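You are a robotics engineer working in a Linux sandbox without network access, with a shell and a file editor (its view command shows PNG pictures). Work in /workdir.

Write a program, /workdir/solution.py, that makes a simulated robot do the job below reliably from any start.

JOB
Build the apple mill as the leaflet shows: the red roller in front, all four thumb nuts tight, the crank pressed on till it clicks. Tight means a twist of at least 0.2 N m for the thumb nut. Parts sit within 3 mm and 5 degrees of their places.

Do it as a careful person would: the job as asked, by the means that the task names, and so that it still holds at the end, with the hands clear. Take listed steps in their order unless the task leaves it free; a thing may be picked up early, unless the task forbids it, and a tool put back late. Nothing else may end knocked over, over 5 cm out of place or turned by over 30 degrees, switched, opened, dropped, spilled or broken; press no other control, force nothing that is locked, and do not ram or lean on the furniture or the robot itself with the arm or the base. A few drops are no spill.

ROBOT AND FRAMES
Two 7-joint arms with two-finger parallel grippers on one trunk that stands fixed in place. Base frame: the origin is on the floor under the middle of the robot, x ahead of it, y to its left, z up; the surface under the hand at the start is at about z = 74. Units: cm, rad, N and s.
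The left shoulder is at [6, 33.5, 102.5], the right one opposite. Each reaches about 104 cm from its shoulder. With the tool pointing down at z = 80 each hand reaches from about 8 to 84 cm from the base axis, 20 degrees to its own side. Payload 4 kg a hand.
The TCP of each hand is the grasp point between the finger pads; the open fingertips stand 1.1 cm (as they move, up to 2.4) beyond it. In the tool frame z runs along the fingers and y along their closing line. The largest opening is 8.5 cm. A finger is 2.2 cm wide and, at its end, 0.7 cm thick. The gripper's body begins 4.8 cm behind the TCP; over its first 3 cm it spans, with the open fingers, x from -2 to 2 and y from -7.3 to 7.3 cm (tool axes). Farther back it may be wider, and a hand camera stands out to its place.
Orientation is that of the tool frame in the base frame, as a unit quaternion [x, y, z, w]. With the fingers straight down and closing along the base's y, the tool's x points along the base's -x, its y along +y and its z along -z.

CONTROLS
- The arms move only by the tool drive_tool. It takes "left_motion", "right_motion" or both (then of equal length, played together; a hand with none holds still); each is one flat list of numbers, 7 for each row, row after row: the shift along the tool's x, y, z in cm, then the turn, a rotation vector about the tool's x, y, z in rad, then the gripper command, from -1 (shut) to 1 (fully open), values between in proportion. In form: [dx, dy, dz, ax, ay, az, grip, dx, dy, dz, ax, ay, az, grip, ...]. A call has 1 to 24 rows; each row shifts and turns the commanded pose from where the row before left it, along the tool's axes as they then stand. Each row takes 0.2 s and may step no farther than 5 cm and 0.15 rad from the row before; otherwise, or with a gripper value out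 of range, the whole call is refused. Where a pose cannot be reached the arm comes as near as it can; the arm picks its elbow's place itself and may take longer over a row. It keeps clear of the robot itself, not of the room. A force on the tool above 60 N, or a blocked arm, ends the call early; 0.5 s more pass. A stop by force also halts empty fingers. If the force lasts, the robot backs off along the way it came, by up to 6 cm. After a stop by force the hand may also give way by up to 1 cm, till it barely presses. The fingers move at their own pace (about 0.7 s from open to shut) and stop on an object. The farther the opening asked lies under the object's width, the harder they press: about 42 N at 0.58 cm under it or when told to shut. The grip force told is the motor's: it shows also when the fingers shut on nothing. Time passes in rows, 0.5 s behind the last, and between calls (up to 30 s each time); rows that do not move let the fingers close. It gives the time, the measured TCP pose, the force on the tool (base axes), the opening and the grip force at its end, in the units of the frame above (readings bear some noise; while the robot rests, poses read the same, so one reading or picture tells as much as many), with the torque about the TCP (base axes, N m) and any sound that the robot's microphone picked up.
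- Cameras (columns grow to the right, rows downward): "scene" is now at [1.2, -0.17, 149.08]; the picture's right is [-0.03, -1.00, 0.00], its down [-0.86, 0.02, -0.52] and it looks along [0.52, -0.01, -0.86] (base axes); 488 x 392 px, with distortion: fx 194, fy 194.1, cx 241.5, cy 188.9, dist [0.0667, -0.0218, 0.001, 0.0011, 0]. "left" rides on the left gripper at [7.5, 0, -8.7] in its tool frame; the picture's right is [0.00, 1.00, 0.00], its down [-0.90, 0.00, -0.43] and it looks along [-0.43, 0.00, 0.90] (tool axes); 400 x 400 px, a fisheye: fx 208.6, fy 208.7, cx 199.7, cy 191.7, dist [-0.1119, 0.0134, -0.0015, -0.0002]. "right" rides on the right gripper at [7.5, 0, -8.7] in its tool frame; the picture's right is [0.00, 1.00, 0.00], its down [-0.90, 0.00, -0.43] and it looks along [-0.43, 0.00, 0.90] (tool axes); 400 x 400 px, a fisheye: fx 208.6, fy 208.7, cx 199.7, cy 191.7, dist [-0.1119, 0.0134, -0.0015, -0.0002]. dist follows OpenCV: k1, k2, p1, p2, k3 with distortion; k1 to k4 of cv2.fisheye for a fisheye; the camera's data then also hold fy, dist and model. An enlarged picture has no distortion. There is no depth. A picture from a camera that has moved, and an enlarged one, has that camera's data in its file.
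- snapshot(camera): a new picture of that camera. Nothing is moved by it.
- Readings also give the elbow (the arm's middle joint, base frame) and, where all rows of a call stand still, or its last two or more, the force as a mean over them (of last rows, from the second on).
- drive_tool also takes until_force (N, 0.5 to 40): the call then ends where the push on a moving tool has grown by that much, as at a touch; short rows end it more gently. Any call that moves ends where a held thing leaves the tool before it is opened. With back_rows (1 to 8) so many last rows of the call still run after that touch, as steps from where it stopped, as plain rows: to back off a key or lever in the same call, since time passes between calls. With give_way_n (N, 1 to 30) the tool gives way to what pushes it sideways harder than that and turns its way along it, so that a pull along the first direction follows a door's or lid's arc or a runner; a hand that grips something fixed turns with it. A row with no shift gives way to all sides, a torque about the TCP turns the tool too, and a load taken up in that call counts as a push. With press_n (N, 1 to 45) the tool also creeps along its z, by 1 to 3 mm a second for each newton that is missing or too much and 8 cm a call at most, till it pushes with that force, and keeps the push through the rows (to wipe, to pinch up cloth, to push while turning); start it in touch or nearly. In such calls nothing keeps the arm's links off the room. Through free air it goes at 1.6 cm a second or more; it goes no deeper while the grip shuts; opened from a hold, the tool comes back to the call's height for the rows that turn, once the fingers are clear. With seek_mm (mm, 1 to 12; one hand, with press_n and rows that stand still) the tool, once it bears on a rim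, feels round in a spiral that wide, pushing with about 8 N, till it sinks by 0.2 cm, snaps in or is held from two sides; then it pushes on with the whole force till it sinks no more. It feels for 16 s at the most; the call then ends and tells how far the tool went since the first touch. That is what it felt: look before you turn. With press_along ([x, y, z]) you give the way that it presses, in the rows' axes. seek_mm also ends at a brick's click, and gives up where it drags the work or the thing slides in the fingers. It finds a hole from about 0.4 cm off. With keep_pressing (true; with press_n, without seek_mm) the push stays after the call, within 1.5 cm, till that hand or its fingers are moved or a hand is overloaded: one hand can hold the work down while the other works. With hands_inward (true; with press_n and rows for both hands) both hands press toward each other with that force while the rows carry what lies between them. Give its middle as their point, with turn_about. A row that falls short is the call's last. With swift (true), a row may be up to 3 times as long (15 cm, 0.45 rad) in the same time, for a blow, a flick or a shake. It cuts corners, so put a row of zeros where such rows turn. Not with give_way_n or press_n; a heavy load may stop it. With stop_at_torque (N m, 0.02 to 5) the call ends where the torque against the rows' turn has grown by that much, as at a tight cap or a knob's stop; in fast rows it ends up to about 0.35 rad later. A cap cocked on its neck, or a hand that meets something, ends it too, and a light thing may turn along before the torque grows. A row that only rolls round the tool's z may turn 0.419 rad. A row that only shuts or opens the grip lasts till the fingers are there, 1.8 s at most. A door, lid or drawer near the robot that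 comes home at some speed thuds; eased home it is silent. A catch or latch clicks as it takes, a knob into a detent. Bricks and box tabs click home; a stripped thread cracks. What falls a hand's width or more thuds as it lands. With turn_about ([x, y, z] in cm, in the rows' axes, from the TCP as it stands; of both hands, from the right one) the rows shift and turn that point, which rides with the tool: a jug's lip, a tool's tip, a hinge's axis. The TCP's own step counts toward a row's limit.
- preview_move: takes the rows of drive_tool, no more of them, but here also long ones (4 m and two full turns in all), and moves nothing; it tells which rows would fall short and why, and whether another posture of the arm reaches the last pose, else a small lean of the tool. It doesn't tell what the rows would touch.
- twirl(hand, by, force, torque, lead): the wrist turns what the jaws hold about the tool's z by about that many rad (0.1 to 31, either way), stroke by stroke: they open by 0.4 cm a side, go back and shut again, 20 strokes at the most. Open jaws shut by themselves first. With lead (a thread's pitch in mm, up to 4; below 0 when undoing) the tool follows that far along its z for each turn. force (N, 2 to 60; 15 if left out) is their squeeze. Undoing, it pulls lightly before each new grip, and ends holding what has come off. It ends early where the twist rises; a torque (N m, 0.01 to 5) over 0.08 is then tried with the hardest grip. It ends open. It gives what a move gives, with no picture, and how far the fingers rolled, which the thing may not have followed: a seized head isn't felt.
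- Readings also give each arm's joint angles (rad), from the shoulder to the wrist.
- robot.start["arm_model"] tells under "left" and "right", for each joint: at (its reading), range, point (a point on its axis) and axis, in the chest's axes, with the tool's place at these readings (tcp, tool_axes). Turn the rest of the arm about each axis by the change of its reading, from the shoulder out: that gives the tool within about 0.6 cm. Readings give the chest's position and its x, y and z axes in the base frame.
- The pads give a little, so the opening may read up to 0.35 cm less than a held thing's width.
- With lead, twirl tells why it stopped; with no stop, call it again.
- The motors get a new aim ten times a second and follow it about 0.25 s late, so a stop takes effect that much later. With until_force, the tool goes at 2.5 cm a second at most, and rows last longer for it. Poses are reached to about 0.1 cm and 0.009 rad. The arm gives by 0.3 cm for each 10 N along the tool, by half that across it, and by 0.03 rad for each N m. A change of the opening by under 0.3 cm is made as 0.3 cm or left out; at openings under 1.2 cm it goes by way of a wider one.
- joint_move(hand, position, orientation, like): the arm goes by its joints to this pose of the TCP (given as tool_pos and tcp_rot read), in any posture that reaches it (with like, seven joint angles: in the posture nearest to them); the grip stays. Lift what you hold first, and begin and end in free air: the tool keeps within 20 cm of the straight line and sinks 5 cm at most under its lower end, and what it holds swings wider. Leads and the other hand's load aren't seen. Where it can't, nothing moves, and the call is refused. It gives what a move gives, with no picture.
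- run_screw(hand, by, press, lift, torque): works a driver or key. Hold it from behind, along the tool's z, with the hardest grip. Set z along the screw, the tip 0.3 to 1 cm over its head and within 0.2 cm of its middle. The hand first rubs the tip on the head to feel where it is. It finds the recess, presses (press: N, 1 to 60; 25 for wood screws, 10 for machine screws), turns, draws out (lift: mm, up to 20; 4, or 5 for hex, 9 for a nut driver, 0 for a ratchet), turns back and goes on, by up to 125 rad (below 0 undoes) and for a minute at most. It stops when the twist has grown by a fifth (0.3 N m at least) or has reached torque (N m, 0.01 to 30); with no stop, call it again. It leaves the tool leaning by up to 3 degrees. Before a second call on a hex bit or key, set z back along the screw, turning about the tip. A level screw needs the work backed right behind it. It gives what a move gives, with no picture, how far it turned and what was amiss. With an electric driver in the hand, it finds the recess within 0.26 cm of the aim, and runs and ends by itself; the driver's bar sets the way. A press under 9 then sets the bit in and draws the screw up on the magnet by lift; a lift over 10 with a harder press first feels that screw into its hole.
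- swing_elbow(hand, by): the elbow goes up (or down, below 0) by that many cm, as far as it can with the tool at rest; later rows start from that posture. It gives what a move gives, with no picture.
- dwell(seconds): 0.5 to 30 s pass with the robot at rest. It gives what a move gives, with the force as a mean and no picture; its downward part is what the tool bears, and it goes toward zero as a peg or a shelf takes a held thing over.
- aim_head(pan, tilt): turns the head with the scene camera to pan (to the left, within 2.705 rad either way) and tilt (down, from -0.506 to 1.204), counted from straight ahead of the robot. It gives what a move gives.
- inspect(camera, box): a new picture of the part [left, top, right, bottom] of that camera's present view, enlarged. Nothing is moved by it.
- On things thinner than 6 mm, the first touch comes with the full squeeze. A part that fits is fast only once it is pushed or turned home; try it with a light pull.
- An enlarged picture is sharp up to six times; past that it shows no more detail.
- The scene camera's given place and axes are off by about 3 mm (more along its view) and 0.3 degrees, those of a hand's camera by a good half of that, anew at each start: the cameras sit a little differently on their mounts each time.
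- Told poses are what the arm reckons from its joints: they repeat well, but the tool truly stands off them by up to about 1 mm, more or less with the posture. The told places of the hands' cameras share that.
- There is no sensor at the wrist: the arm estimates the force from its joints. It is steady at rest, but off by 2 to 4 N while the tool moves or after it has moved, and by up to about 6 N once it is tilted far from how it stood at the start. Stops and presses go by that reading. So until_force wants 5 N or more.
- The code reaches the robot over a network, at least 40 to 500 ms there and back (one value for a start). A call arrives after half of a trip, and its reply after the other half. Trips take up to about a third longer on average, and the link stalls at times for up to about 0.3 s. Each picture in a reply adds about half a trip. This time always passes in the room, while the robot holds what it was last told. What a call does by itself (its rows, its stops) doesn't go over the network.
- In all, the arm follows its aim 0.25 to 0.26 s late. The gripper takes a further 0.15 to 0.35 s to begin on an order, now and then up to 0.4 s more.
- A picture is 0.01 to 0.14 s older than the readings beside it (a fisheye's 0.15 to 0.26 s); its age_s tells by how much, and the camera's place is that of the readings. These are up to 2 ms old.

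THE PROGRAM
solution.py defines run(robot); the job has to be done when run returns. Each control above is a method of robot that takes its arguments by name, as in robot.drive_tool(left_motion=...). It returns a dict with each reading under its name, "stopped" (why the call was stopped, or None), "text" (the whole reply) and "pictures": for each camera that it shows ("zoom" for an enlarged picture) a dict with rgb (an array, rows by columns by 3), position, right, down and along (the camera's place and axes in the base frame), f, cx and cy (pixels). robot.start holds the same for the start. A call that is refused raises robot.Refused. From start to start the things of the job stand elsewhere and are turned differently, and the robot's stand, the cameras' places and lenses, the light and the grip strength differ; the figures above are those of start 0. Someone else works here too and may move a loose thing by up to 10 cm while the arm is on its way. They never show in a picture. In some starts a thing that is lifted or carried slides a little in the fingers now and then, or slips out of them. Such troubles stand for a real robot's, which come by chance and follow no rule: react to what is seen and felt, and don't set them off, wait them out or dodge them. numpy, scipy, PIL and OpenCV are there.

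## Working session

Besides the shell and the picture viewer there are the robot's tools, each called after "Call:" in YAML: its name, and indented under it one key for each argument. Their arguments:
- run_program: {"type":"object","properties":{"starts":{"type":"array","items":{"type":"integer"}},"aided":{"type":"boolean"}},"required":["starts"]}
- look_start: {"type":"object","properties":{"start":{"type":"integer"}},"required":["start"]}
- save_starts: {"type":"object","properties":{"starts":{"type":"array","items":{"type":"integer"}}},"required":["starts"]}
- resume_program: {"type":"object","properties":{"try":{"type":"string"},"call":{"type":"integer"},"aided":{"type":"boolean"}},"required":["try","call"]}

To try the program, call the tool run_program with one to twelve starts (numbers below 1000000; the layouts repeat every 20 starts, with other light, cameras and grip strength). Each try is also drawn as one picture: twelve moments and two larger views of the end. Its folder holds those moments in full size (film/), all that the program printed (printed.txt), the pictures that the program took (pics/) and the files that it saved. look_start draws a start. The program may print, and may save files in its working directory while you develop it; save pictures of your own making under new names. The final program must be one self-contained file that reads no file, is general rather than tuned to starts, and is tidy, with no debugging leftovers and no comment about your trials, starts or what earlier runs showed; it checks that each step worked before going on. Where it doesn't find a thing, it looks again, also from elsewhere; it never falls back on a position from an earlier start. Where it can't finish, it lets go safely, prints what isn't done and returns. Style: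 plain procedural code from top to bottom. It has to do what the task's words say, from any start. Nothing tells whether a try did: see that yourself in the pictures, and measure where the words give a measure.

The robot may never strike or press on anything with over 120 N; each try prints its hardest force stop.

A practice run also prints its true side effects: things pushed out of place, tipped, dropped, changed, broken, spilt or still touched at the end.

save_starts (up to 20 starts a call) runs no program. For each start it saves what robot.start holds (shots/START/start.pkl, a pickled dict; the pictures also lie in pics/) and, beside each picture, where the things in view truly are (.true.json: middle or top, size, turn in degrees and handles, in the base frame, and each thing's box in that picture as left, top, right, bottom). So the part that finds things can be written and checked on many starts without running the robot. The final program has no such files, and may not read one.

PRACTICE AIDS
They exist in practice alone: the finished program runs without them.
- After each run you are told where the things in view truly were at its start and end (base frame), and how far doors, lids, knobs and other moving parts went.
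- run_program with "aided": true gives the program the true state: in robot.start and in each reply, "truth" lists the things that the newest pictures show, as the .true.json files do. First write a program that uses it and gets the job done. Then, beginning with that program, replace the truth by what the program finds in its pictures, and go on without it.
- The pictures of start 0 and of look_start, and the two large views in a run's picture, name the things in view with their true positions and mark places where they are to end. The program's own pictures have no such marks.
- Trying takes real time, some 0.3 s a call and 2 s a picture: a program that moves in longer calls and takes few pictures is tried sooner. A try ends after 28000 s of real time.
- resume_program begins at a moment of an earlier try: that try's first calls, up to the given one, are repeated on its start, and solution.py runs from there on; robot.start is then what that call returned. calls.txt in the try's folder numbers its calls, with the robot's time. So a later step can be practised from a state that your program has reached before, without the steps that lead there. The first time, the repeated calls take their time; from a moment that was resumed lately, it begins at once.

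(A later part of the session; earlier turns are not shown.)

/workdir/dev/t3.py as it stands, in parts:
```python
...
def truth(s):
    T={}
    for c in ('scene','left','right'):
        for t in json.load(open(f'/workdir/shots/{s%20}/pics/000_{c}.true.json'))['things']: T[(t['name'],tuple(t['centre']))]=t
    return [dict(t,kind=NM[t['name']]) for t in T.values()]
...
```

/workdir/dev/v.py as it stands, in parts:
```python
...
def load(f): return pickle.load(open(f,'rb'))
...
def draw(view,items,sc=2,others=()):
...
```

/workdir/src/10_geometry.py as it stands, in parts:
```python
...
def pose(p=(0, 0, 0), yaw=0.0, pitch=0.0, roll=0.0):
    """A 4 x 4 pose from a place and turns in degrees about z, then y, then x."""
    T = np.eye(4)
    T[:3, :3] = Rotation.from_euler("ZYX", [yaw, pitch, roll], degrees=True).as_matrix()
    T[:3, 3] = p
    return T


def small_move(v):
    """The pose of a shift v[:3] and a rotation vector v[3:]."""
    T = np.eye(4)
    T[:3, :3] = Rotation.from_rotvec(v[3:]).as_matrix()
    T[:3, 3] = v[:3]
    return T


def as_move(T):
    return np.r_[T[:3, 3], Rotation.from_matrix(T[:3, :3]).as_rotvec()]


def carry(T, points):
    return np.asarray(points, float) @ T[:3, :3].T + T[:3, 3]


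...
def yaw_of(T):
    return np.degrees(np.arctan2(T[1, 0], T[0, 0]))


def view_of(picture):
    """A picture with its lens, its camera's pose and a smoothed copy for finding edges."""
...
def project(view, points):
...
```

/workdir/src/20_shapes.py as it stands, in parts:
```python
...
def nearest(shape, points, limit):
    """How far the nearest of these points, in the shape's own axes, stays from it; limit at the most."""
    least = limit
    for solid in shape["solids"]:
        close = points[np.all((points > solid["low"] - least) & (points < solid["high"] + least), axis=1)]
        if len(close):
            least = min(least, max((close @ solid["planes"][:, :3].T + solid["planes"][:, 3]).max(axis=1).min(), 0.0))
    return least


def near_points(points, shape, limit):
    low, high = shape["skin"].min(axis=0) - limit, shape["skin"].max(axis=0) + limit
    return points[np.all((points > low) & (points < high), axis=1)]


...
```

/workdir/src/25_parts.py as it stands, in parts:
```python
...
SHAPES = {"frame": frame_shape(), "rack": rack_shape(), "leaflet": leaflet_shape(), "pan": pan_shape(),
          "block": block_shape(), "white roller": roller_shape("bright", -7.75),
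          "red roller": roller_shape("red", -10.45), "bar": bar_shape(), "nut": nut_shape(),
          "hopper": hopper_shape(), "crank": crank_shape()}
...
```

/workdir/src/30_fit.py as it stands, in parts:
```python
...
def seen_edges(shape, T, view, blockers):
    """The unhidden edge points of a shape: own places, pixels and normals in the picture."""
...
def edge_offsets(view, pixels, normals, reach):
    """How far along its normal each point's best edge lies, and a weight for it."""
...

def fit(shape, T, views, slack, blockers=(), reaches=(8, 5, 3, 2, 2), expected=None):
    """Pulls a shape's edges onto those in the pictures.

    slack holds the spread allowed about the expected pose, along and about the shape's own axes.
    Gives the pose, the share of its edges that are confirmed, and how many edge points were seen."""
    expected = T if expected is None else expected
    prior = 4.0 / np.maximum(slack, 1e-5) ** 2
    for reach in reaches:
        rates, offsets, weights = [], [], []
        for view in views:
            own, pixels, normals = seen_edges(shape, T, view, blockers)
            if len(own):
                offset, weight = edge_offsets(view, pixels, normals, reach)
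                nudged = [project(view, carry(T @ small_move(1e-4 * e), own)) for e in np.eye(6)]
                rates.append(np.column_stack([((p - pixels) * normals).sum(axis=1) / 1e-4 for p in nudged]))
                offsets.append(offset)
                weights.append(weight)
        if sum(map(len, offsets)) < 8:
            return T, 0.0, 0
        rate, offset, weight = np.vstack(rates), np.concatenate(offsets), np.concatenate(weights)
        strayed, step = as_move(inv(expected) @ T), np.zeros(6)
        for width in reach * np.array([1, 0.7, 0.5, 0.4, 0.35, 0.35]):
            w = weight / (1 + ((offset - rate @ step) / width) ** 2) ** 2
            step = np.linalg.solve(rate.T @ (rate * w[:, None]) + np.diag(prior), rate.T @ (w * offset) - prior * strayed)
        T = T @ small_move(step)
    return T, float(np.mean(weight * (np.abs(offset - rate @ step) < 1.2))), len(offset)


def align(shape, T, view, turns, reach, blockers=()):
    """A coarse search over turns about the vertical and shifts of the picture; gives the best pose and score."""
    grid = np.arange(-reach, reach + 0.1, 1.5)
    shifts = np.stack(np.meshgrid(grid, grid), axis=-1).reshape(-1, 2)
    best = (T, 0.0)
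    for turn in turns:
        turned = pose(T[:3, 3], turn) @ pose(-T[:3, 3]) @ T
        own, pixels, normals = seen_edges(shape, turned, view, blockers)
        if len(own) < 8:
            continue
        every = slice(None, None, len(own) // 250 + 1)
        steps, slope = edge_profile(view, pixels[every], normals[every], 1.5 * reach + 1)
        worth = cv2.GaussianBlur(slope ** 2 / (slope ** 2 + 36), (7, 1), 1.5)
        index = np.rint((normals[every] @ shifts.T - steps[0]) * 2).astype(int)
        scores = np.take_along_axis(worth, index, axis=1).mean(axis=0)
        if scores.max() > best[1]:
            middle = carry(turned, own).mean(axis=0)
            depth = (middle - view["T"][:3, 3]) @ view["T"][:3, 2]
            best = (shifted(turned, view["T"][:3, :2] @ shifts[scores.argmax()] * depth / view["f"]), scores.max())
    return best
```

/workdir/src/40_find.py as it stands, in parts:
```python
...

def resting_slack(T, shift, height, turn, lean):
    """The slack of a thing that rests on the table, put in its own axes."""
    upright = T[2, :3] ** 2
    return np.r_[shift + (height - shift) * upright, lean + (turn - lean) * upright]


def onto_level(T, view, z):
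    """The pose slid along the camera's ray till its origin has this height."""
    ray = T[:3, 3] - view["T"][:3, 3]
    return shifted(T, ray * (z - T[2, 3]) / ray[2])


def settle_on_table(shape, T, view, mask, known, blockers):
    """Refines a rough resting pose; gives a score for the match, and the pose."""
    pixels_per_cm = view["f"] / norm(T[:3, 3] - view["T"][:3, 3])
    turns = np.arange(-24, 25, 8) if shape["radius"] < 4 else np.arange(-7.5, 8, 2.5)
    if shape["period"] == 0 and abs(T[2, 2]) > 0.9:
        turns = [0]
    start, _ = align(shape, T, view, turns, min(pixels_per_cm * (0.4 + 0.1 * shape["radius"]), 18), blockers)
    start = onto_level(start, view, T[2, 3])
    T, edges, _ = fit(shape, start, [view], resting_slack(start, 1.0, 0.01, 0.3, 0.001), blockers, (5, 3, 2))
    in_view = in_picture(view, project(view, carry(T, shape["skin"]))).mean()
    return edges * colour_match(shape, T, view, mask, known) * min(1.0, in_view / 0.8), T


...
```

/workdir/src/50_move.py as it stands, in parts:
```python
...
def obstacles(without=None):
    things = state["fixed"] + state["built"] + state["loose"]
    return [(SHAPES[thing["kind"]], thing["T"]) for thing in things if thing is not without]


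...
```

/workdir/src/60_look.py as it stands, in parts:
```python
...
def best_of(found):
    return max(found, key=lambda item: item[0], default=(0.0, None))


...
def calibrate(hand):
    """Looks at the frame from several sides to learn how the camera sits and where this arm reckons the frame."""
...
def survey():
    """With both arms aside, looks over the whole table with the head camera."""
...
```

```bash
cd /workdir; cat src/50_move.py src/60_look.py; cat dev/hooks.py dev/run_survey.py dev/v.py dev/t3.py dev/mont.py
```

```text
# ---------------------------------------------------------------- moving the arms

SIDE = {"left": 1, "right": -1}
OPEN = 8.5
DOWN = np.diag([-1.0, 1.0, -1.0, 1.0])
state = {}


def begin(robot):
    state.clear()
    state.update(robot=robot, reply=robot.start, fixed=[], loose=[], built=[], mill=None, table=74.0)
    for hand in SIDE:
        lens = view_of(robot.start["pictures"][hand])
        arm = robot.start["arm_model"][hand]
        state[hand] = dict(aim=tool(hand), gap=OPEN, held=None, mill=None, lens=lens, correction=pose(),
                           mount=inv(tool(hand)) @ lens["T"], sense=-np.sign(np.dot(arm["axis"][6], arm["tool_axes"][2])),
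                           shoulder=np.add(robot.start["chest position"], arm["point"][1]))


def command(name, **arguments):
    reply = getattr(state["robot"], name)(**arguments)
    if "t" in reply:
        state["reply"] = reply
    return reply


def tool(hand):
    T = pose(state["reply"][hand + "_tool_pos"])
    T[:3, :3] = Rotation.from_quat(state["reply"][hand + "_tcp_rot"]).as_matrix()
    return T


def opening(hand):
    return state["reply"][hand + "_finger_gap"]


def force(hand):
    return np.array(state["reply"][hand + "_ft_force"])


def apart(a, b):
    """The distance and the angle between two poses."""
    move = as_move(inv(a) @ b)
    return norm(move[:3]), norm(move[3:])


def leg(start, goal, step=4.5, turn_step=0.14, turns=0):
    """Poses along a straight line: the tool's z swings the short way while it twists, with extra full turns."""
    axis = np.cross(start[:3, 2], goal[:3, 2])
    swing = unit(axis) * np.arctan2(norm(axis), start[:3, 2] @ goal[:3, 2])
    left_over = start[:3, :3].T @ Rotation.from_rotvec(-swing).as_matrix() @ goal[:3, :3]
    twist = np.arctan2(left_over[1, 0], left_over[0, 0]) + 2 * np.pi * turns
    n = int(max(norm(goal[:3, 3] - start[:3, 3]) / step, np.hypot(norm(swing), twist) / turn_step)) + 1
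    poses = []
    for s in np.arange(1, n + 1) / n:
        T = pose(start[:3, 3] + s * (goal[:3, 3] - start[:3, 3]))
        T[:3, :3] = Rotation.from_rotvec(s * swing).as_matrix() @ start[:3, :3] @ Rotation.from_rotvec(s * twist * UP).as_matrix()
        poses.append(T)
    return poses


def play(hand, poses, **options):
    """Drives through the poses; gives the last reply."""
    arm = state[hand]
    for first in range(0, len(poses), 24):
        rows = []
        for T in poses[first:first + 24]:
            rows += [float(v) for v in as_move(inv(arm["aim"]) @ T)] + [float(np.clip(2 * arm["gap"] / OPEN - 1, -1, 1))]
            arm["aim"] = T
        reply = command("drive_tool", **{hand + "_motion": rows}, **options)
        distance, angle = apart(arm["aim"], tool(hand))
        if reply["stopped"] or "press_n" in options or distance > 0.6 or angle > 0.05:
            arm["aim"] = tool(hand)
            break
    return reply


def go(hand, goal, step=4.5, **options):
    return play(hand, leg(state[hand]["aim"], goal, step) + [goal], **options)


def settle(hand, goal, within=0.07):
    """Goes to a pose nearby and corrects by the readings."""
    for _ in range(4):
        go(hand, goal, 2.0)
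        distance, angle = apart(goal, tool(hand))
        if distance < within and angle < 0.007:
            break
        state[hand]["aim"] = tool(hand)


def set_fingers(hand, gap):
    state[hand]["gap"] = gap
    play(hand, [state[hand]["aim"]])


def posture(hand, T):
    """With the elbow up: how far the wrist is from the shoulder, its bend, and the turn of the last joint."""
    reach = T[:3, 3] - 31.0 * T[:3, 2] - state[hand]["shoulder"]
    distance, line = norm(reach), unit(reach)
    along = np.clip((42.1 ** 2 - 31.4 ** 2 + distance ** 2) / (2 * distance), -42, 42)
    upward = np.array([0, 0.3 * SIDE[hand], 1])
    elbow = along * line + np.sqrt(42.1 ** 2 - along ** 2) * unit(upward - line * (upward @ line))
    forearm = unit(reach - elbow) @ T[:3, :3]
    return distance, np.arccos(forearm[2]), np.arctan2(forearm[1], forearm[0])


def strain(hand, T):
    """0 for an easy pose, 1 or more for one that is out of reach."""
    distance, bend, turn = posture(hand, T)
    return max((28.0 - distance) / 3.0, (distance - 66.0) / 6.0, (bend - 1.7) / 0.3, (0.5 - bend) / 0.3,
               0.7 * (abs(turn) - 2.6) / 0.55, 0.0)


def obstacles(without=None):
    things = state["fixed"] + state["built"] + state["loose"]
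    return [(SHAPES[thing["kind"]], thing["T"]) for thing in things if thing is not without]


def clearance(shape, T, things, limit):
    least = min(limit, carry(T, shape["corners"])[:, 2].min() - state["table"] + 0.25)
    for other, at in things:
        least = gap_between(shape, T, other, at, least)
    return least


def hand_clearance(T, gap, things, limit=1.5):
    return clearance(gripper_shape(round(gap, 1)), T, things, limit)


def room_at(hand, T, things, limit):
    """The clearance of the hand and of what it holds."""
    held = state[hand]["held"]
    least = hand_clearance(T, max(opening(hand), state[hand]["gap"]), things, limit)
    return clearance(SHAPES[held["kind"]], T @ held["T"], things, least) if held else least


def route(hand, goal):
    """The lowest clear way to a pose, turning the way that the wrist can go; None if there is none."""
    start, things = state[hand]["aim"], obstacles()
    wanted = min(2.0, room_at(hand, start, things, 2.0), room_at(hand, goal, things, 2.0)) - 0.3
    lowest = max(start[2, 3], goal[2, 3])
    for height in [None] + list(lowest + np.arange(0, 36, 3.0)):
        a, b = [T if height is None else shifted(T, (height - T[2, 3]) * UP) for T in (start, goal)]
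        ways = [leg(start, a) + leg(a, b, turns=turns) + leg(b, goal) for turns in (0, 1, -1)]
        now = state[hand]["sense"] * state["reply"][hand + "_joint angles"][6]
        ends = [np.unwrap([now] + [posture(hand, T)[2] for T in way])[-1] for way in ways]
        way = ways[int(np.argmin(np.abs(ends) + [0, 0.3, 0.3]))]
        fine = [T for p, q in zip([start] + way, way) for T in leg(p, q, 2.3)]
        if all(24.8 < posture(hand, T)[0] < 72.5 for T in way[1:]) and all(room_at(hand, T, things, 2.0) > wanted for T in fine):
            return way
    return None


def travel(hand, goal):
    """Takes the hand to a pose through free air; tells whether it got there."""
    for _ in range(3):
        way = route(hand, goal)
        if way is None:
            return False
        reply = play(hand, way + [goal])
        distance, angle = apart(goal, tool(hand))
        if distance < 0.6 and angle < 0.05:
            return True
        if reply["stopped"]:
            return False
        command("swing_elbow", hand=hand, by=30.0)
        state[hand]["aim"] = tool(hand)
    return False


def park(hand):
    goal = pose((25, 62 * SIDE[hand], 112), 140 * SIDE[hand]) @ DOWN
    if apart(goal, tool(hand))[0] > 2:
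        travel(hand, goal)
# ---------------------------------------------------------------- looking

WANTED = {"pan": 1, "hopper": 1, "red roller": 1, "white roller": 1, "crank": 1, "bar": 2, "block": 4, "nut": 4}


def mill(hand=None):
    """The frame's pose, as this hand reckons it."""
    known = state[hand]["mill"] if hand else None
    return state["mill"] if known is None else known


def box_round(view, points):
    """A box of the picture's shape that takes in the points as far as the picture goes."""
    pixels = project(view, points)
    size = np.array(view["rgb"].shape[1::-1], float)
    low, high = np.clip(pixels.min(axis=0), 0, size), np.clip(pixels.max(axis=0), 0, size)
    half = size / 2 * np.clip(((high - low) / size).max(), 1 / 6, 0.66)
    middle = np.clip((low + high) / 2, half, size - half)
    return [int(v) for v in np.r_[middle - half, middle + half]]


def cube(middle, half):
    return middle + np.asarray(half) * (np.indices((2, 2, 2)).reshape(3, -1).T * 2 - 1)


def hand_view(hand, points):
    """An enlarged picture of these points from the hand's camera, with the tool's pose at that time."""
    arm = state[hand]
    box = box_round(dict(arm["lens"], T=tool(hand) @ arm["mount"]), points)
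    view = view_of(command("inspect", camera=hand, box=box)["pictures"]["zoom"])
    view["tool"] = view["T"] @ inv(arm["mount"])
    view["T"] = view["T"] @ arm["correction"]
    view["blockers"] = [(gripper_shape(round(max(opening(hand), 0.0), 1))["sight"], view["tool"])]
    return view


def looking_at(hand, point, distance, yaw, lean=0.0):
    """The tool pose that puts a point in the middle of the hand camera's picture."""
    T = pose(yaw=yaw, pitch=-lean) @ DOWN
    return shifted(T, point - carry(T @ state[hand]["mount"], distance * UP))


def scene_view(points):
    box = box_round(state["scene"], points)
    view = view_of(command("inspect", camera="scene", box=box)["pictures"]["zoom"])
    view["T"] = shifted(view["T"], state["scene shift"])
    return view


def best_of(found):
    return max(found, key=lambda item: item[0], default=(0.0, None))


def find_frame():
    """The frame's pose from the head camera, or None."""
    shape = SHAPES["frame"]
    for pan, tilt in ((0.0, 1.0), (0.25, 0.85), (-0.25, 0.85)):
        command("aim_head", pan=pan, tilt=tilt)
        wide = state["scene"] = view_of(command("snapshot", camera="scene")["pictures"]["scene"])
        state["scene shift"] = np.zeros(3)
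        middle = np.array([50.0, 0.0, state["table"]])
        wide["table"] = table_colour(wide, middle)
        for rough in silhouette_peaks(shape, pose(), wide, colour_mask(wide, "green"), middle, (25, 35), 0.1)[:3]:
            view = scene_view(cube(rough[:3, 3] + 6 * UP, (16, 16, 7)))
            T, _ = align(shape, rough, view, np.arange(0, 360, 4) - yaw_of(rough), 36)
            T = onto_level(T, view, state["table"])
            T, edges, _ = fit(shape, T, [view], (2, 2, 0.3, 1e-3, 1e-3, 0.1))
            if edges > 0.55:
                return T
    return None


def find_leaflet():
    """The leaflet stands behind the work; it is only wanted as something to keep clear of."""
    shape, wide = SHAPES["leaflet"], state["scene"]
    known = covered(wide, obstacles())
    mask = colour_mask(wide, "grey")
    found = []
    for x in np.arange(8, 32, 3.0):
        for y in np.arange(-40, 41, 3.0):
            T = mill() @ pose((x, y, 0))
            foot = [project(wide, carry(T, rectangle(*span, 0))) for span in ((0, 9, -21, 21), (-3, 9, -26, 26))]
            inside, whole = [paint(np.zeros_like(mask), [p]) * (1 - known) for p in foot]
            found.append(((mask * inside).sum() / (inside.sum() + 1) - (mask * (whole - inside)).sum() / (whole.sum() - inside.sum() + 1), T))
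    rough = best_of(found)[1]
    view = scene_view(carry(rough, cube((9, 0, 12), (14, 27, 14))))
    T, _ = align(shape, rough, view, np.arange(-16, 17, 2), 36, obstacles())
    T = onto_level(T, view, rough[2, 3])
    return fit(shape, T, [view], (2, 2, 0.01, 1e-3, 1e-3, 0.1), obstacles())[0]


def calibrate(hand):
    """Looks at the frame from several sides to learn how the camera sits and where this arm reckons the frame."""
    arm, shape, sights = state[hand], SHAPES["frame"], []
    others = [(s, T) for s, T in obstacles() if s is not shape]
    for yaw, distance, lean in ((20, 40, 0), (90, 25, -10), (180, 34, -15), (270, 25, -10), (200, 22, -20)):
        middle = carry(mill(), (0, 0, 9))
        if travel(hand, looking_at(hand, middle, distance, SIDE[hand] * yaw, lean)):
            play(hand, [arm["aim"]])
            view = hand_view(hand, carry(mill(), shape["corners"]))
            T, _ = align(shape, mill(), view, (-1, 0, 1), 21, others)
            T, edges, _ = fit(shape, T, [view], (1, 1, 1, 0.03, 0.03, 0.03), others)
            if edges > 0.5:
                sights.append((view["T"], inv(view["T"]) @ T @ pose(9 * UP)))

    def errors(x):
        frame = mill() @ small_move(x[6:]) @ pose(9 * UP)
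        misfit = [as_move(inv(frame) @ camera @ small_move(x[:6]) @ seen) / np.repeat([0.03, 0.003], 3) for camera, seen in sights]
        return np.concatenate(misfit + [x / np.array([0.2] * 3 + [0.003] * 3 + [2, 2, 1, 5e-4, 5e-4, 0.05])])

    if len(sights) < 3:
        return False
    x = least_squares(errors, np.zeros(12)).x
    arm["correction"], arm["mill"] = small_move(x[:6]), mill() @ small_move(x[6:])
    adopt_frame(arm["mill"])
    return True


def adopt_frame(T):
    """Takes a better pose of the frame, and shifts all that was seen together with it."""
    if not state["built"]:
        by = T[:3, 3] - state["mill"][:3, 3]
        state["scene shift"] = state["scene shift"] + by
        for thing in state["fixed"] + state["loose"]:
            thing["T"] = T if thing["kind"] == "frame" else shifted(thing["T"], by)
    state["mill"], state["table"] = T, T[2, 3]


def middle_of(thing):
    corners = SHAPES[thing["kind"]]["corners"]
    return carry(thing["T"], (corners.min(axis=0) + corners.max(axis=0)) / 2)


def missing(kind):
    return WANTED[kind] - sum(thing["kind"] == kind for thing in state["built"] + state["loose"])


def on_table(T):
    x, y, _ = carry(inv(mill()), T[:3, 3])
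    return -26 < x < 38 and abs(y) < 60


def note_parts(kind, views):
    """Adds the parts of a kind that these pictures show and that are not yet known."""
    found = [item for view in views for item in detect(kind, view, view["middle"], view["half"], obstacles())]
    for score, T in sorted(found, key=lambda item: -item[0]):
        thing = dict(kind=kind, T=T)
        if score > 0.4 and missing(kind) > 0 and on_table(T) and \
                all(norm(middle_of(thing) - middle_of(other)) > 2 for other in state["loose"]):
            state["loose"].append(thing)


def find_rack(views):
    """The rack, by the red roller that lies in it, and the rollers in their slots."""
    red = best_of([item for view in views
                   for item in detect("red roller", view, view["middle"], view["half"], obstacles(), [pose(3.1 * UP)])])
    if red[0] < 0.4:
        return
    view = scene_view(cube(red[1][:3, 3], (13, 13, 3)))
    found = []
    for slot in (-3.9, 3.9):
        T = pose(red[1][:3, 3] - 3.1 * UP, yaw_of(red[1])) @ pose((-slot, 0, 0))
        rollers = [(SHAPES["red roller"], red[1]), (SHAPES["white roller"], T @ pose((-slot, 0, 3.1)))]
        T, edges, _ = fit(SHAPES["rack"], T, [view], (0.5, 0.5, 0.01, 1e-3, 1e-3, 0.05), obstacles() + rollers)
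        found.append((edges, (T, slot)))
    T, slot = best_of(found)[1]
    state["fixed"].append(dict(kind="rack", T=T))
    state["loose"] += [dict(kind="red roller", T=red[1]), dict(kind="white roller", T=T @ pose((-slot, 0, 3.1)))]


def survey():
    """With both arms aside, looks over the whole table with the head camera."""
    for hand in SIDE:
        park(hand)
    views = []
    for x in (-11, 19):
        for y in (-40, 0, 40):
            middle = carry(mill(), (x, y, 0))
            view = scene_view(cube(middle + 3 * UP, (19, 25, 3)))
            views.append(dict(view, middle=middle, half=(20, 26), table=table_colour(view, mill()[:3, 3])))
    if not any(thing["kind"] == "rack" for thing in state["fixed"]):
        find_rack(views)
    state["loose"] = [thing for thing in state["loose"] if "roller" in thing["kind"]]
    for kind in WANTED:
        if missing(kind) > 0:
            note_parts(kind, views)


# ======================= dev hooks (not part of the final program)
import pickle, time
np.set_printoptions(precision=2, suppress=True, linewidth=170)
DEV = dict(n=0, calls=0)
def log(*a):
    print('[%d|%.0f]' % (DEV['calls'], state['reply']['t']), *a, flush=True)
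def six(T):
    return np.r_[T[:3, 3], np.degrees(as_move(T)[3:])]
_command = command
def command(name, **k):
    r = _command(name, **k); DEV['calls'] += 1
    extra = [l for l in r['text'].split('\n') if not any(l.startswith(p) for p in ('t:', 'left_', 'right_', 'chest', 'head pan', 'taken', 'left joints', 'right joints')) and 'times; it has' not in l]
    if r['stopped'] or extra: log('   ', name, r['stopped'], '|', ' / '.join(extra)[:330])
    if name == 'inspect': DEV['n'] += 1
    return r
def overlay(view, items, name):
    im = view['rgb'][..., ::-1].copy()
    im = cv2.resize(im, None, fx=1.5, fy=1.5, interpolation=cv2.INTER_CUBIC)
    for k, (sh, T) in enumerate(items):
        _, px, _ = seen_edges(sh, T, view, [it for it in items if it[1] is not T])
        for u, v in (px + .5) * 1.5 - .5:
            cv2.circle(im, (int(u * 8), int(v * 8)), 6, [(255, 0, 255), (255, 255, 0)][k > 0], -1, cv2.LINE_AA, 3)
    if 'tool' in view: im = im[::-1, ::-1]
    cv2.imwrite('%03d_%s.jpg' % (DEV['calls'], name.replace(' ', '')), im)
def dump(obj, name):
    pickle.dump(obj, open('%03d_%s.pkl' % (DEV['calls'], name), 'wb'))
def slim(view):
    return {k: v for k, v in view.items() if k not in ('image', 'blockers')}
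_scene_view = scene_view
VIEWS = []
def scene_view(p):
    v = _scene_view(p); VIEWS.append(slim(v)); return v
_hand_view = hand_view
def hand_view(h, p):
    v = _hand_view(h, p); VIEWS.append(dict(slim(v), hand=h)); return v
def run(robot):
    begin(robot)
    for h in SIDE: park(h)
    state['mill'] = find_frame()
    log('frame', six(state['mill']))
    state['fixed'].append(dict(kind='frame', T=state['mill']))
    L = find_leaflet(); state['fixed'].append(dict(kind='leaflet', T=L))
    log('leaflet', carry(L, (9.55, 0, 0)), round(yaw_of(L) - 90, 1))
    survey()
    for h in SIDE:
        calibrate(h); log(h, six(state[h]['mill']), six(state[h]['correction'])); park(h)
    log({k: missing(k) for k in WANTED if missing(k)})
    pickle.dump(dict(views=VIEWS, scene=slim(state['scene']), loose=state['loose'], fixed=state['fixed'], mill={h: state[h]['mill'] for h in SIDE}, corr={h: state[h]['correction'] for h in SIDE}), open('survey.pkl', 'wb'))
from functools import lru_cache
import numpy as np, cv2, pickle, json, glob, os, sys
from numpy.linalg import norm, inv
from scipy.spatial import ConvexHull
from scipy.spatial.transform import Rotation
np.set_printoptions(precision=3,suppress=True,linewidth=160)
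for f in ['10_geometry','20_shapes','25_parts','30_fit','40_find']: exec(open(f'/workdir/src/{f}.py').read())
def load(f): return pickle.load(open(f,'rb'))
def edge_offsets_old(view,px,nrm,reach):
    steps=np.arange(-reach-1,reach+1.01,0.5)
    tang=nrm[:,::-1]*[1,-1]
    prof=sum(colours_at(view['image'],px[:,None]+steps[None,:,None]*nrm[:,None]+k*tang[:,None]) for k in (-1.5,0,1.5))/3
    g=norm(prof[:,2:]-prof[:,:-2],axis=2); steps=steps[1:-1]
    peak=(g[:,1:-1]>=g[:,:-2])&(g[:,1:-1]>g[:,2:])&(g[:,1:-1]>3)
    w=np.where(peak,np.sqrt(g[:,1:-1])*np.exp(-(steps[1:-1]/reach)**2),0)
    k=w.argmax(1)+1; i=np.arange(len(k))
    a,b,c=g[i,k-1],g[i,k],g[i,k+1]
    return steps[k]+0.25*(a-c)/np.minimum(a-2*b+c,-1e-6), np.where(w.max(1)>0,b,0)
def draw(view,items,sc=2,others=()):
    im=cv2.resize(view['rgb'][...,::-1],None,fx=sc,fy=sc,interpolation=cv2.INTER_CUBIC)
    eye=view['T'][:3,3]
    for sh,T in items:
        P,D=outline(sh,carry(inv(T),eye)); P=carry(T,P)
        h=np.zeros(len(P),bool)
        for s2,T2 in list(items)+list(others): h|=hidden(s2,T2,eye,P)
        for u,v in (project(view,P[~h])+.5)*sc-.5:
            if abs(u)<1e4 and abs(v)<1e4: cv2.circle(im,(int(round(u*8)),int(round(v*8))),7,(255,0,255),-1,cv2.LINE_AA,3)
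    return im
def fit_params(make,par,free,views,reaches=(6,4,3,2,2,2),camfree=0.03):
    """make(par)->(shape,T); per-view small camera corrections are allowed"""
    par=dict(par); views=[dict(v) for v in views]; cams=np.zeros((len(views),6)); T0=[v['T'] for v in views]
    for reach in reaches:
        sh,T=make(par); pert=[make({**par,k:par[k]+1e-4}) for k in free]
        J=[];r=[];W=[]
        for vi,v in enumerate(views):
            eye=v['T'][:3,3]
            P,D=outline(sh,carry(inv(T),eye)); P=carry(T,P); D=D@T[:3,:3].T
            px=project(v,P); t=unit(project(v,P+.01*D)-px); n=t[:,::-1]*[1,-1]
            ok=~hidden(sh,T,eye,P)&in_picture(v,px,4)
            off,s=edge_offsets(v,px[ok],n[ok],reach)
            Jv=np.zeros((ok.sum(),len(free)+6*len(views)))
            for j,(s2,T2) in enumerate(pert):
                P2=carry(T2,outline(s2,carry(inv(T2),eye))[0])
                Jv[:,j]=((project(v,P2[ok])-px[ok])*n[ok]).sum(1)/1e-4
            for j in range(6):
                v2=dict(v,T=v['T']@small_move(np.eye(6)[j]*1e-4))
                Jv[:,len(free)+6*vi+j]=((project(v2,P[ok])-px[ok])*n[ok]).sum(1)/1e-4
            J.append(Jv);r.append(off);W.append(s/(s+10))
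        J=np.vstack(J);r=np.concatenate(r);W=np.concatenate(W)
        pr=np.r_[np.full(len(free),1.0),np.tile(np.r_[[1/camfree**2]*3,[1/(camfree/30)**2]*3],len(views))]*5
        x0=np.r_[np.zeros(len(free)),cams.ravel()]
        x=np.zeros(J.shape[1])
        for it in range(6):
            w=W/(1+((r-J@x)/(reach/3))**2)**2
            H=J.T@(J*w[:,None])+np.diag(pr); x=np.linalg.solve(H,J.T@(w*r)-pr*x0)
        for j,k in enumerate(free): par[k]+=x[j]
        cams+=x[len(free):].reshape(-1,6)
        for v,t0,c in zip(views,T0,cams): v['T']=t0@small_move(c)
    e=(r-J@x)[W>0]
    print('n',len(r),'found',len(e),'med',np.median(abs(e)).round(2),{k:round(float(par[k]),3) for k in free})
    return par,views
from v import *
import time
NM={'pulp pan':'pan','bearing block':'block','drive roller':'red roller','idle roller':'white roller','clamp bar':'bar','apple hopper':'hopper','thumb nut':'nut','mill crank':'crank','mill leaflet':'leaflet'}
def truth(s):
    T={}
    for c in ('scene','left','right'):
        for t in json.load(open(f'/workdir/shots/{s%20}/pics/000_{c}.true.json'))['things']: T[(t['name'],tuple(t['centre']))]=t
    return [dict(t,kind=NM[t['name']]) for t in T.values()]
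def centre(kind,T):
    c=SHAPES[kind]['corners']; return carry(T,(c.min(0)+c.max(0))/2)
if __name__=='__main__':
  ims=[]
  for s in (0,1,2,3,5,6,7,9):
    P=[view_of(p) for p in load(f'/workdir/runs/007_start{s}/survey.pkl')]; tr=truth(s)
    idle=[t for t in tr if t['kind']=='white roller'][0]['centre']; F=pose((idle[0]-2.9,idle[1]-22.5,74))
    lf=[t for t in tr if t['kind']=='leaflet'][0]; L=pose((*lf['centre'][:2],74),lf['yaw']+90)@pose((-9.55,0,0))
    rack=pose((idle[0]-3.9,idle[1],74))
    bl=[(SHAPES['frame'],F),(SHAPES['leaflet'],L),(SHAPES['rack'],rack),(SHAPES['red roller'],rack@pose((-3.9,0,3.1))),(SHAPES['white roller'],rack@pose((3.9,0,3.1)))]
    for v in P: v['table']=table_colour(v,F[:3,3])
    print('start',s,np.round([v['table'] for v in P[1:]]).tolist())
    if s in (1,3,5):
        v=P[5];v2=P[3]
        ims.append(np.hstack([np.hstack([w['rgb'][...,::-1],(np.dstack([colour_mask(w,c) for c in ('bright','green','red')])*255).astype(np.uint8),(np.dstack([colour_mask(w,c) for c in ('dark','brass','grey')])*255).astype(np.uint8)]) for w in ([P[5]] if s==1 else [P[1]] if s==3 else [P[4]])]))
    for kind in ('pan','block','bar','nut','hopper','crank'):
        t0=time.time(); out=[]
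        for v,mid in zip(P[1:],[(x,y,74) for x in (32,69) for y in (-46,0,46)]):
            out+=[r for r in detect(kind,v,mid,(20,25),bl) if abs(r[1][1,3]-F[1,3])<59 and -25<r[1][0,3]-F[0,3]<36]
        out.sort(key=lambda r:-r[0]); kept=[]
        for r in out:
            if all(norm(centre(kind,r[1])-centre(kind,k[1]))>2 for k in kept): kept.append(r)
        line=[]
        for sc,T,e in kept[:7]:
            d=min(norm(centre(kind,T)[:2]-t['centre'][:2]) for t in tr if t['kind']==kind)
            line.append(f"{sc:.2f}/{e:.2f}"+(f"({d:.1f})" if d<2.5 else '(X)')+('' if T[2,2]>.9 else '~'))
        print('  ',kind,f'{time.time()-t0:.1f}s',' '.join(line))
  cv2.imwrite('/workdir/pics/a.png',np.vstack(ims))
import sys,cv2,numpy as np,glob,os
# usage: mont.py out cols scale rot files...
out,cols,sc,rot=sys.argv[1],int(sys.argv[2]),float(sys.argv[3]),int(sys.argv[4])
ims=[]
for f in sys.argv[5:]:
    im=cv2.imread(f)
    if rot: im=im[::-1,::-1].copy()
    im=cv2.resize(im,None,fx=sc,fy=sc,interpolation=cv2.INTER_CUBIC if sc>1 else cv2.INTER_AREA)
    cv2.putText(im,os.path.basename(f)[:-4],(3,14),0,0.5,(0,255,255),1)
    ims.append(im)
H=max(i.shape[0] for i in ims);W=max(i.shape[1] for i in ims)
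rows=(len(ims)+cols-1)//cols
o=np.zeros((rows*H,cols*W,3),np.uint8)
for k,i in enumerate(ims): o[k//cols*H:k//cols*H+i.shape[0],k%cols*W:k%cols*W+i.shape[1]]=i
cv2.imwrite(out,o)
```

View /workdir/start0/pics/000_scene.png

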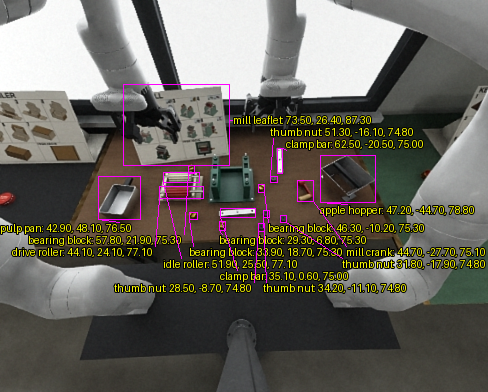

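```bash
cd /workdir; ls runs runs/008_start24 runs/008_start24/pics | head -90; cat runs/008_start24/printed.txt; cat runs/008_start28/printed.txt; python3 - <<'E'
import sys; sys.path.insert(0,'dev')
from t3 import *
for s in range(20):
    tr=truth(s)
    print(s,' | '.join(f"{t['kind'][:3]} {t['centre'][0]:.0f},{t['centre'][1]:.0f}" + (f" y{t['yaw']:.0f}" if t['kind'] in('leaflet',) else '') for t in sorted(tr,key=lambda t:t['kind'])))
E
```

```text
runs:
002_start1
003_start0
004_start0
005_start0
006_start0
007_start0
007_start1
007_start2
007_start3
007_start4
007_start5
007_start6
007_start7
007_start8
007_start9
008_start24
008_start28

runs/008_start24:
calls.txt
film
film.png
pics
printed.txt
solution.py
survey.pkl

runs/008_start24/pics:
000_left.json
000_left.png
000_right.json
000_right.png
000_scene.json
000_scene.png
005_scene.json
005_scene.png
006_zoom.json
006_zoom.png
007_zoom.json
007_zoom.png
008_zoom.json
008_zoom.png
009_zoom.json
009_zoom.png
010_zoom.json
010_zoom.png
011_zoom.json
011_zoom.png
012_zoom.json
012_zoom.png
013_zoom.json
013_zoom.png
015_zoom.json
015_zoom.png
019_zoom.json
019_zoom.png
023_zoom.json
023_zoom.png
027_zoom.json
027_zoom.png
031_zoom.json
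031_zoom.png
035_zoom.json
035_zoom.png
041_zoom.json
041_zoom.png
044_zoom.json
044_zoom.png
049_zoom.json
049_zoom.png
053_zoom.json
053_zoom.png
056_zoom.json
056_zoom.png
[5|11] frame [43.96 -1.46 74.14  0.05  0.    0.15]
[6|11] leaflet [63.96 15.4  74.15] -90.8
[28|53] left [43.97 -2.03 73.91  0.03  0.04  0.07] [-0.18  0.23  0.08  0.    0.09  0.03]
[44|85] right [43.95 -1.94 73.67  0.02  0.08 -0.03] [ 0.1  -0.   -0.11  0.12  0.2  -0.01]
[45|90] {'block': 2}
[5|11] frame [54.32 -6.8  74.4   0.01 -0.03 -0.25]
[6|11] leaflet [75.69  7.28 74.42] -86.2
[28|48] left [54.03 -7.06 73.99 -0.01  0.   -0.02] [-0.1   0.09  0.08  0.01  0.23  0.06]
[44|78] right [54.01 -7.04 73.87 -0.02  0.04 -0.17] [-0.04 -0.02 -0.16  0.14  0.12  0.05]
[45|83] {}
0 bar 35,1 | bar 62,-20 | blo 29,7 | blo 58,22 | blo 34,19 | blo 46,-10 | cra 45,-28 | hop 47,-45 | lea 74,26 y-82 | nut 34,-11 | nut 32,-18 | nut 51,-16 | nut 28,-9 | pan 43,48 | red 44,24 | whi 52,26
1 bar 61,-14 | bar 46,-25 | blo 47,4 | blo 26,-4 | blo 33,-16 | blo 28,18 | cra 40,-44 | hop 56,-41 | lea 65,18 y-91 | nut 41,-30 | nut 26,-27 | nut 31,-21 | nut 33,-31 | pan 41,38 | red 39,14 | whi 47,16
2 bar 54,-22 | bar 49,-38 | blo 53,10 | blo 26,2 | blo 52,28 | blo 28,8 | cra 32,-36 | hop 68,-41 | lea 70,4 y-92 | nut 40,-26 | nut 29,-26 | nut 46,-28 | nut 35,-24 | pan 43,39 | red 39,14 | whi 47,16
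3 bar 50,-28 | bar 55,-18 | blo 28,12 | blo 28,24 | blo 34,15 | blo 32,29 | cra 31,-54 | hop 54,-44 | lea 65,13 y-90 | nut 26,-28 | nut 33,-40 | nut 28,-18 | nut 37,-30 | pan 43,36 | red 39,9 | whi 47,10
4 bar 46,-33 | bar 65,-16 | blo 24,15 | blo 55,15 | blo 55,21 | blo 28,3 | cra 29,-40 | hop 49,-47 | lea 68,15 y-90 | nut 39,-26 | nut 23,-9 | nut 31,-13 | nut 27,-20 | pan 37,48 | red 39,19 | whi 47,20
5 bar 33,-5 | bar 62,-31 | blo 31,30 | blo 33,10 | blo 60,-2 | blo 60,-20 | cra 37,-57 | hop 61,-50 | lea 76,10 y-87 | nut 31,-25 | nut 37,-39 | nut 48,-32 | nut 45,-39 | pan 49,37 | red 44,9 | whi 52,10
6 bar 68,21 | bar 71,-14 | blo 66,32 | blo 62,39 | blo 35,8 | blo 38,22 | cra 42,-35 | hop 78,-34 | lea 81,15 y-90 | nut 35,-5 | nut 37,-19 | nut 51,-14 | nut 43,-10 | pan 50,49 | red 49,24 | whi 57,26
7 bar 60,-15 | bar 62,-28 | blo 59,14 | blo 29,8 | blo 36,-1 | blo 36,-12 | cra 28,-35 | hop 56,-45 | lea 75,18 y-94 | nut 29,-21 | nut 40,-35 | nut 44,-22 | nut 33,-30 | pan 54,37 | red 44,14 | whi 52,16
8 bar 40,-12 | bar 68,-21 | blo 35,-2 | blo 41,8 | blo 43,2 | blo 34,29 | cra 42,-36 | hop 59,-36 | nut 35,-22 | nut 38,-27 | nut 49,-23 | nut 44,-28 | pan 54,41 | red 49,14 | whi 57,16
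9 bar 58,-16 | bar 61,-24 | blo 37,-4 | blo 62,36 | blo 36,20 | blo 38,-12 | cra 44,-44 | hop 63,-44 | lea 80,22 y-87 | nut 34,-11 | nut 35,-25 | nut 41,-17 | nut 47,-25 | pan 47,41 | red 49,19 | whi 57,20
10 bar 58,-8 | bar 47,-20 | blo 33,37 | blo 26,8 | blo 28,25 | blo 31,13 | cra 42,-31 | hop 68,-33 | lea 67,27 y-93 | nut 24,-4 | nut 27,-12 | nut 43,-12 | nut 33,-23 | pan 45,52 | red 39,24 | whi 47,26
11 bar 54,-13 | bar 54,-19 | blo 32,-6 | blo 23,6 | blo 55,28 | blo 53,36 | cra 31,-25 | hop 48,-34 | lea 69,25 y-93 | nut 22,0 | nut 25,-9 | nut 40,-14 | nut 36,-16 | pan 45,49 | red 39,24 | whi 47,26
12 bar 52,-16 | bar 51,-23 | blo 30,39 | blo 32,32 | blo 59,28 | blo 30,1 | cra 36,-28 | hop 54,-43 | nut 45,-10 | nut 31,-7 | nut 50,-11 | nut 42,-15 | pan 50,46 | red 44,24 | whi 52,26
13 bar 58,-22 | bar 53,-30 | blo 32,-14 | blo 59,10 | blo 37,12 | blo 36,-5 | cra 33,-42 | hop 60,-44 | lea 74,18 y-89 | nut 30,-19 | nut 32,-33 | nut 40,-22 | nut 39,-32 | pan 44,38 | red 44,14 | whi 52,16
14 bar 51,-26 | bar 53,-34 | blo 27,10 | blo 31,6 | blo 25,-9 | blo 32,13 | cra 36,-50 | hop 59,-48 | lea 70,4 y-87 | nut 39,-33 | nut 37,-40 | nut 39,-26 | nut 30,-21 | pan 49,31 | red 39,9 | whi 47,10
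15 bar 60,-23 | bar 52,-31 | blo 36,21 | blo 38,-2 | blo 29,-6 | blo 37,30 | cra 33,-46 | hop 58,-42 | lea 74,12 y-91 | nut 31,-11 | nut 33,-32 | nut 44,-25 | nut 30,-16 | pan 52,37 | red 44,14 | whi 52,16
16 bar 59,-22 | bar 68,-31 | blo 39,-1 | blo 40,-9 | blo 33,-22 | blo 41,9 | cra 35,-41 | hop 60,-50 | lea 78,14 y-89 | nut 46,-31 | nut 37,-26 | nut 40,-21 | nut 45,-21 | pan 39,26 | red 49,14 | whi 57,16
17 bar 59,-11 | bar 51,-20 | blo 37,27 | blo 34,1 | blo 58,18 | blo 34,11 | cra 35,-40 | hop 55,-35 | lea 75,20 y-97 | nut 33,-4 | nut 28,-20 | nut 36,-10 | nut 38,-15 | pan 46,46 | red 44,24 | whi 52,26
18 bar 63,-6 | bar 66,-12 | blo 35,8 | blo 58,29 | blo 29,39 | blo 41,54 | cra 39,-24 | hop 57,-28 | nut 34,-7 | nut 28,-15 | nut 33,4 | nut 38,-7 | pan 55,56 | red 44,29 | whi 52,30
19 bar 62,-10 | bar 60,-18 | blo 33,28 | blo 32,34 | blo 59,20 | blo 62,-4 | cra 49,-33 | hop 64,-30 | nut 30,-12 | nut 33,-5 | nut 47,-18 | nut 32,-18 | pan 44,51 | red 44,24 | whi 52,26
```

```bash
cd /workdir; cat > dev/t4.py <<'E'
from v import *
d=load('/workdir/runs/008_start24/survey.pkl')
ims=[]
for i in (1,):
    v=view_of(d['views'][i]); v['T']=d['views'][i]['T']
    ims.append(draw(v,[(SHAPES[t['kind']],t['T']) for t in d['fixed'] if t['kind']=='leaflet'],sc=1.5))
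v=view_of(d['scene'])
ims.append(draw(v,[(SHAPES[t['kind']],t['T']) for t in d['fixed'] if t['kind']=='leaflet'],sc=1.5))
cv2.imwrite('/workdir/pics/a.png',np.hstack(ims))
E
cd dev; python3 t4.py
```

```text
(no output)
```

View /workdir/pics/a.png

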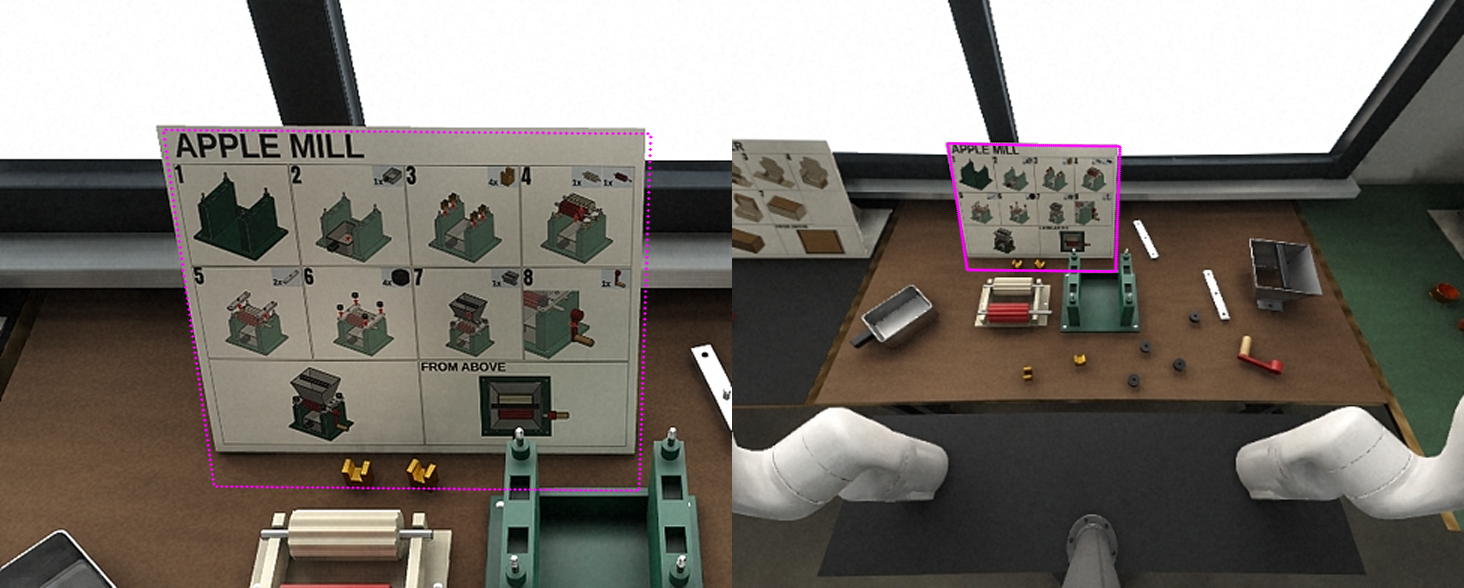

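```bash
cd /workdir; head -12 runs/008_start24/calls.txt | cut -c1-200; python3 - <<'E'
import re
p='src/30_fit.py'; s=open(p).read()
a=s.index('def fit('); b=s.index('def align(')
s=s[:a]+'''def fit(shape, T, views, slack, blockers=(), reaches=(8, 5, 3, 2, 2), axes=None, expected=None):
    """Pulls a shape's edges onto those in the pictures.

    slack holds the spread allowed about the expected pose, along and about the given axes (else the base's).
    Gives the pose, the share of its edges that are confirmed, and how many edge points were seen."""
    expected = T if expected is None else expected
    axes = pose(expected[:3, 3]) if axes is None else axes
    inner = inv(axes) @ expected
    move, prior = as_move(inv(axes) @ T @ inv(inner)), 4.0 / np.square(slack)
    for reach in reaches:
        rates, offsets, weights = [], [], []
        for view in views:
            own, pixels, normals = seen_edges(shape, T, view, blockers)
            if len(own):
                offset, weight = edge_offsets(view, pixels, normals, reach)
                nudged = [project(view, carry(axes @ small_move(move + 1e-4 * e) @ inner, own)) for e in np.eye(6)]
                rates.append(np.column_stack([((p - pixels) * normals).sum(axis=1) / 1e-4 for p in nudged]))
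                offsets.append(offset)
                weights.append(weight)
        if sum(map(len, offsets)) < 8:
            return T, 0.0, 0
        rate, offset, weight, step = np.vstack(rates), np.concatenate(offsets), np.concatenate(weights), np.zeros(6)
        for width in reach * np.array([1, 0.7, 0.5, 0.4, 0.35, 0.35]):
            w = weight / (1 + ((offset - rate @ step) / width) ** 2) ** 2
            step = np.linalg.solve(rate.T @ (rate * w[:, None]) + np.diag(prior), rate.T @ (w * offset) - prior * move)
        move = move + step
        T = axes @ small_move(move) @ inner
    return T, float(np.mean(weight * (np.abs(offset - rate @ step) < 1.2))), len(offset)


'''+s[b:]
open(p,'w').write(s)
p='src/40_find.py'; s=open(p).read()
a=s.index('def resting_slack('); b=s.index('def onto_level(')
s=s[:a]+s[b:]
s=s.replace("resting_slack(start, 1.0, 0.01, 0.3, 0.001)","(1, 1, 0.01, 1e-3, 1e-3, 0.3)")
open(p,'w').write(s)
p='src/20_shapes.py'; s=open(p).read()
s=s.replace('''min(least, max((close @ solid["planes"][:, :3].T + solid["planes"][:, 3]).max(axis=1).min(), 0.0))''','''min(least, (close @ solid["planes"][:, :3].T + solid["planes"][:, 3]).max(axis=1).min())''')
s=s.replace('''        close = points[np.all((points > solid["low"] - least) & (points < solid["high"] + least), axis=1)]''','''        margin = max(least, 0.0)
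        close = points[np.all((points > solid["low"] - margin) & (points < solid["high"] + margin), axis=1)]''')
s=s.replace('''low, high = shape["skin"].min(axis=0) - limit, shape["skin"].max(axis=0) + limit''','''low, high = shape["corners"].min(axis=0) - max(limit, 0.0), shape["corners"].max(axis=0) + max(limit, 0.0)''')
open(p,'w').write(s)
p='src/60_look.py'; s=open(p).read()
a=s.index('    T, _ = align(shape, rough, view, np.arange(-16'); b=s.index('def calibrate(')
s=s[:a]+'''    found = []
    for back in np.arange(-4, 9, 1.5):
        T, _ = align(shape, rough @ pose((back, 0, 0)), view, np.arange(-16, 17, 2), 30, obstacles())
        T, edges, _ = fit(shape, onto_level(T, view, rough[2, 3]), [view], (2, 2, 0.1, 1e-3, 1e-3, 0.1), obstacles())
        found.append((edges, T))
    return best_of(found)[1]


'''+s[b:]
open(p,'w').write(s)
E
cat > dev/t4.py <<'E'
from v import *
import time
for st in (24,28):
    d=load(f'/workdir/runs/008_start{st}/survey.pkl')
    view=view_of(d['views'][1]); view['T']=d['views'][1]['T']
    L=[t['T'] for t in d['fixed'] if t['kind']=='leaflet'][0]; F=[(SHAPES['frame'],t['T']) for t in d['fixed'] if t['kind']=='frame']
    rough=pose((L[0,3],L[1,3],74.15)); shape=SHAPES['leaflet']
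    for back in np.arange(-4, 9, 1.5):
        t0=time.time()
        T, sc = align(shape, rough @ pose((back, 0, 0)), view, np.arange(-16, 17, 2), 30, F)
        T, edges, _ = fit(shape, onto_level(T, view, rough[2, 3]), [view], (2, 2, 0.1, 1e-3, 1e-3, 0.1), F)
        print(st,back,round(sc,2),round(edges,2),carry(T,(9.55,0,0)),round(yaw_of(T),1),round(time.time()-t0,2))
E
cd dev; python3 t4.py
```

```text
1 4.9 s drive_tool
2 9.9 s drive_tool
3 11.3 s aim_head
4 11.7 s snapshot
5 12.2 s inspect
6 13.8 s inspect
7 14.5 s inspect
8 15.0 s inspect
9 15.5 s inspect
10 16.0 s inspect
11 16.5 s inspect
12 17.0 s inspect
24 -4.0 0.56 0.54 [58.823 15.697 74.194] -0.6 0.08
24 -2.5 0.54 0.54 [58.826 15.696 74.192] -0.6 0.08
24 -1.0 0.56 0.54 [58.827 15.696 74.191] -0.6 0.08
24 0.5 0.56 0.6 [63.984 15.392 74.139] -0.8 0.09
24 2.0 0.6 0.6 [63.986 15.392 74.137] -0.8 0.08
24 3.5 0.59 0.6 [63.986 15.392 74.137] -0.8 0.09
24 5.0 0.58 0.6 [63.987 15.392 74.136] -0.8 0.08
24 6.5 0.58 0.6 [63.988 15.392 74.136] -0.8 0.09
24 8.0 0.49 0.59 [68.033 15.166 74.151] -0.4 0.09
28 -4.0 0.53 0.47 [70.558  8.088 74.17 ] 1.9 0.12
28 -2.5 0.52 0.46 [70.573  5.56  74.143] 3.8 0.11
28 -1.0 0.53 0.53 [79.966  7.122 74.152] 3.9 0.08
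28 0.5 0.56 0.52 [76.12   7.314 74.162] 3.8 0.08
28 2.0 0.6 0.53 [76.123  7.311 74.16 ] 3.8 0.08
28 3.5 0.54 0.53 [76.122  7.309 74.161] 3.8 0.08
28 5.0 0.56 0.53 [76.128  7.313 74.158] 3.8 0.08
28 6.5 0.56 0.52 [76.133  7.31  74.155] 3.8 0.08
28 8.0 0.53 0.52 [76.136  7.31  74.154] 3.8 0.08
```

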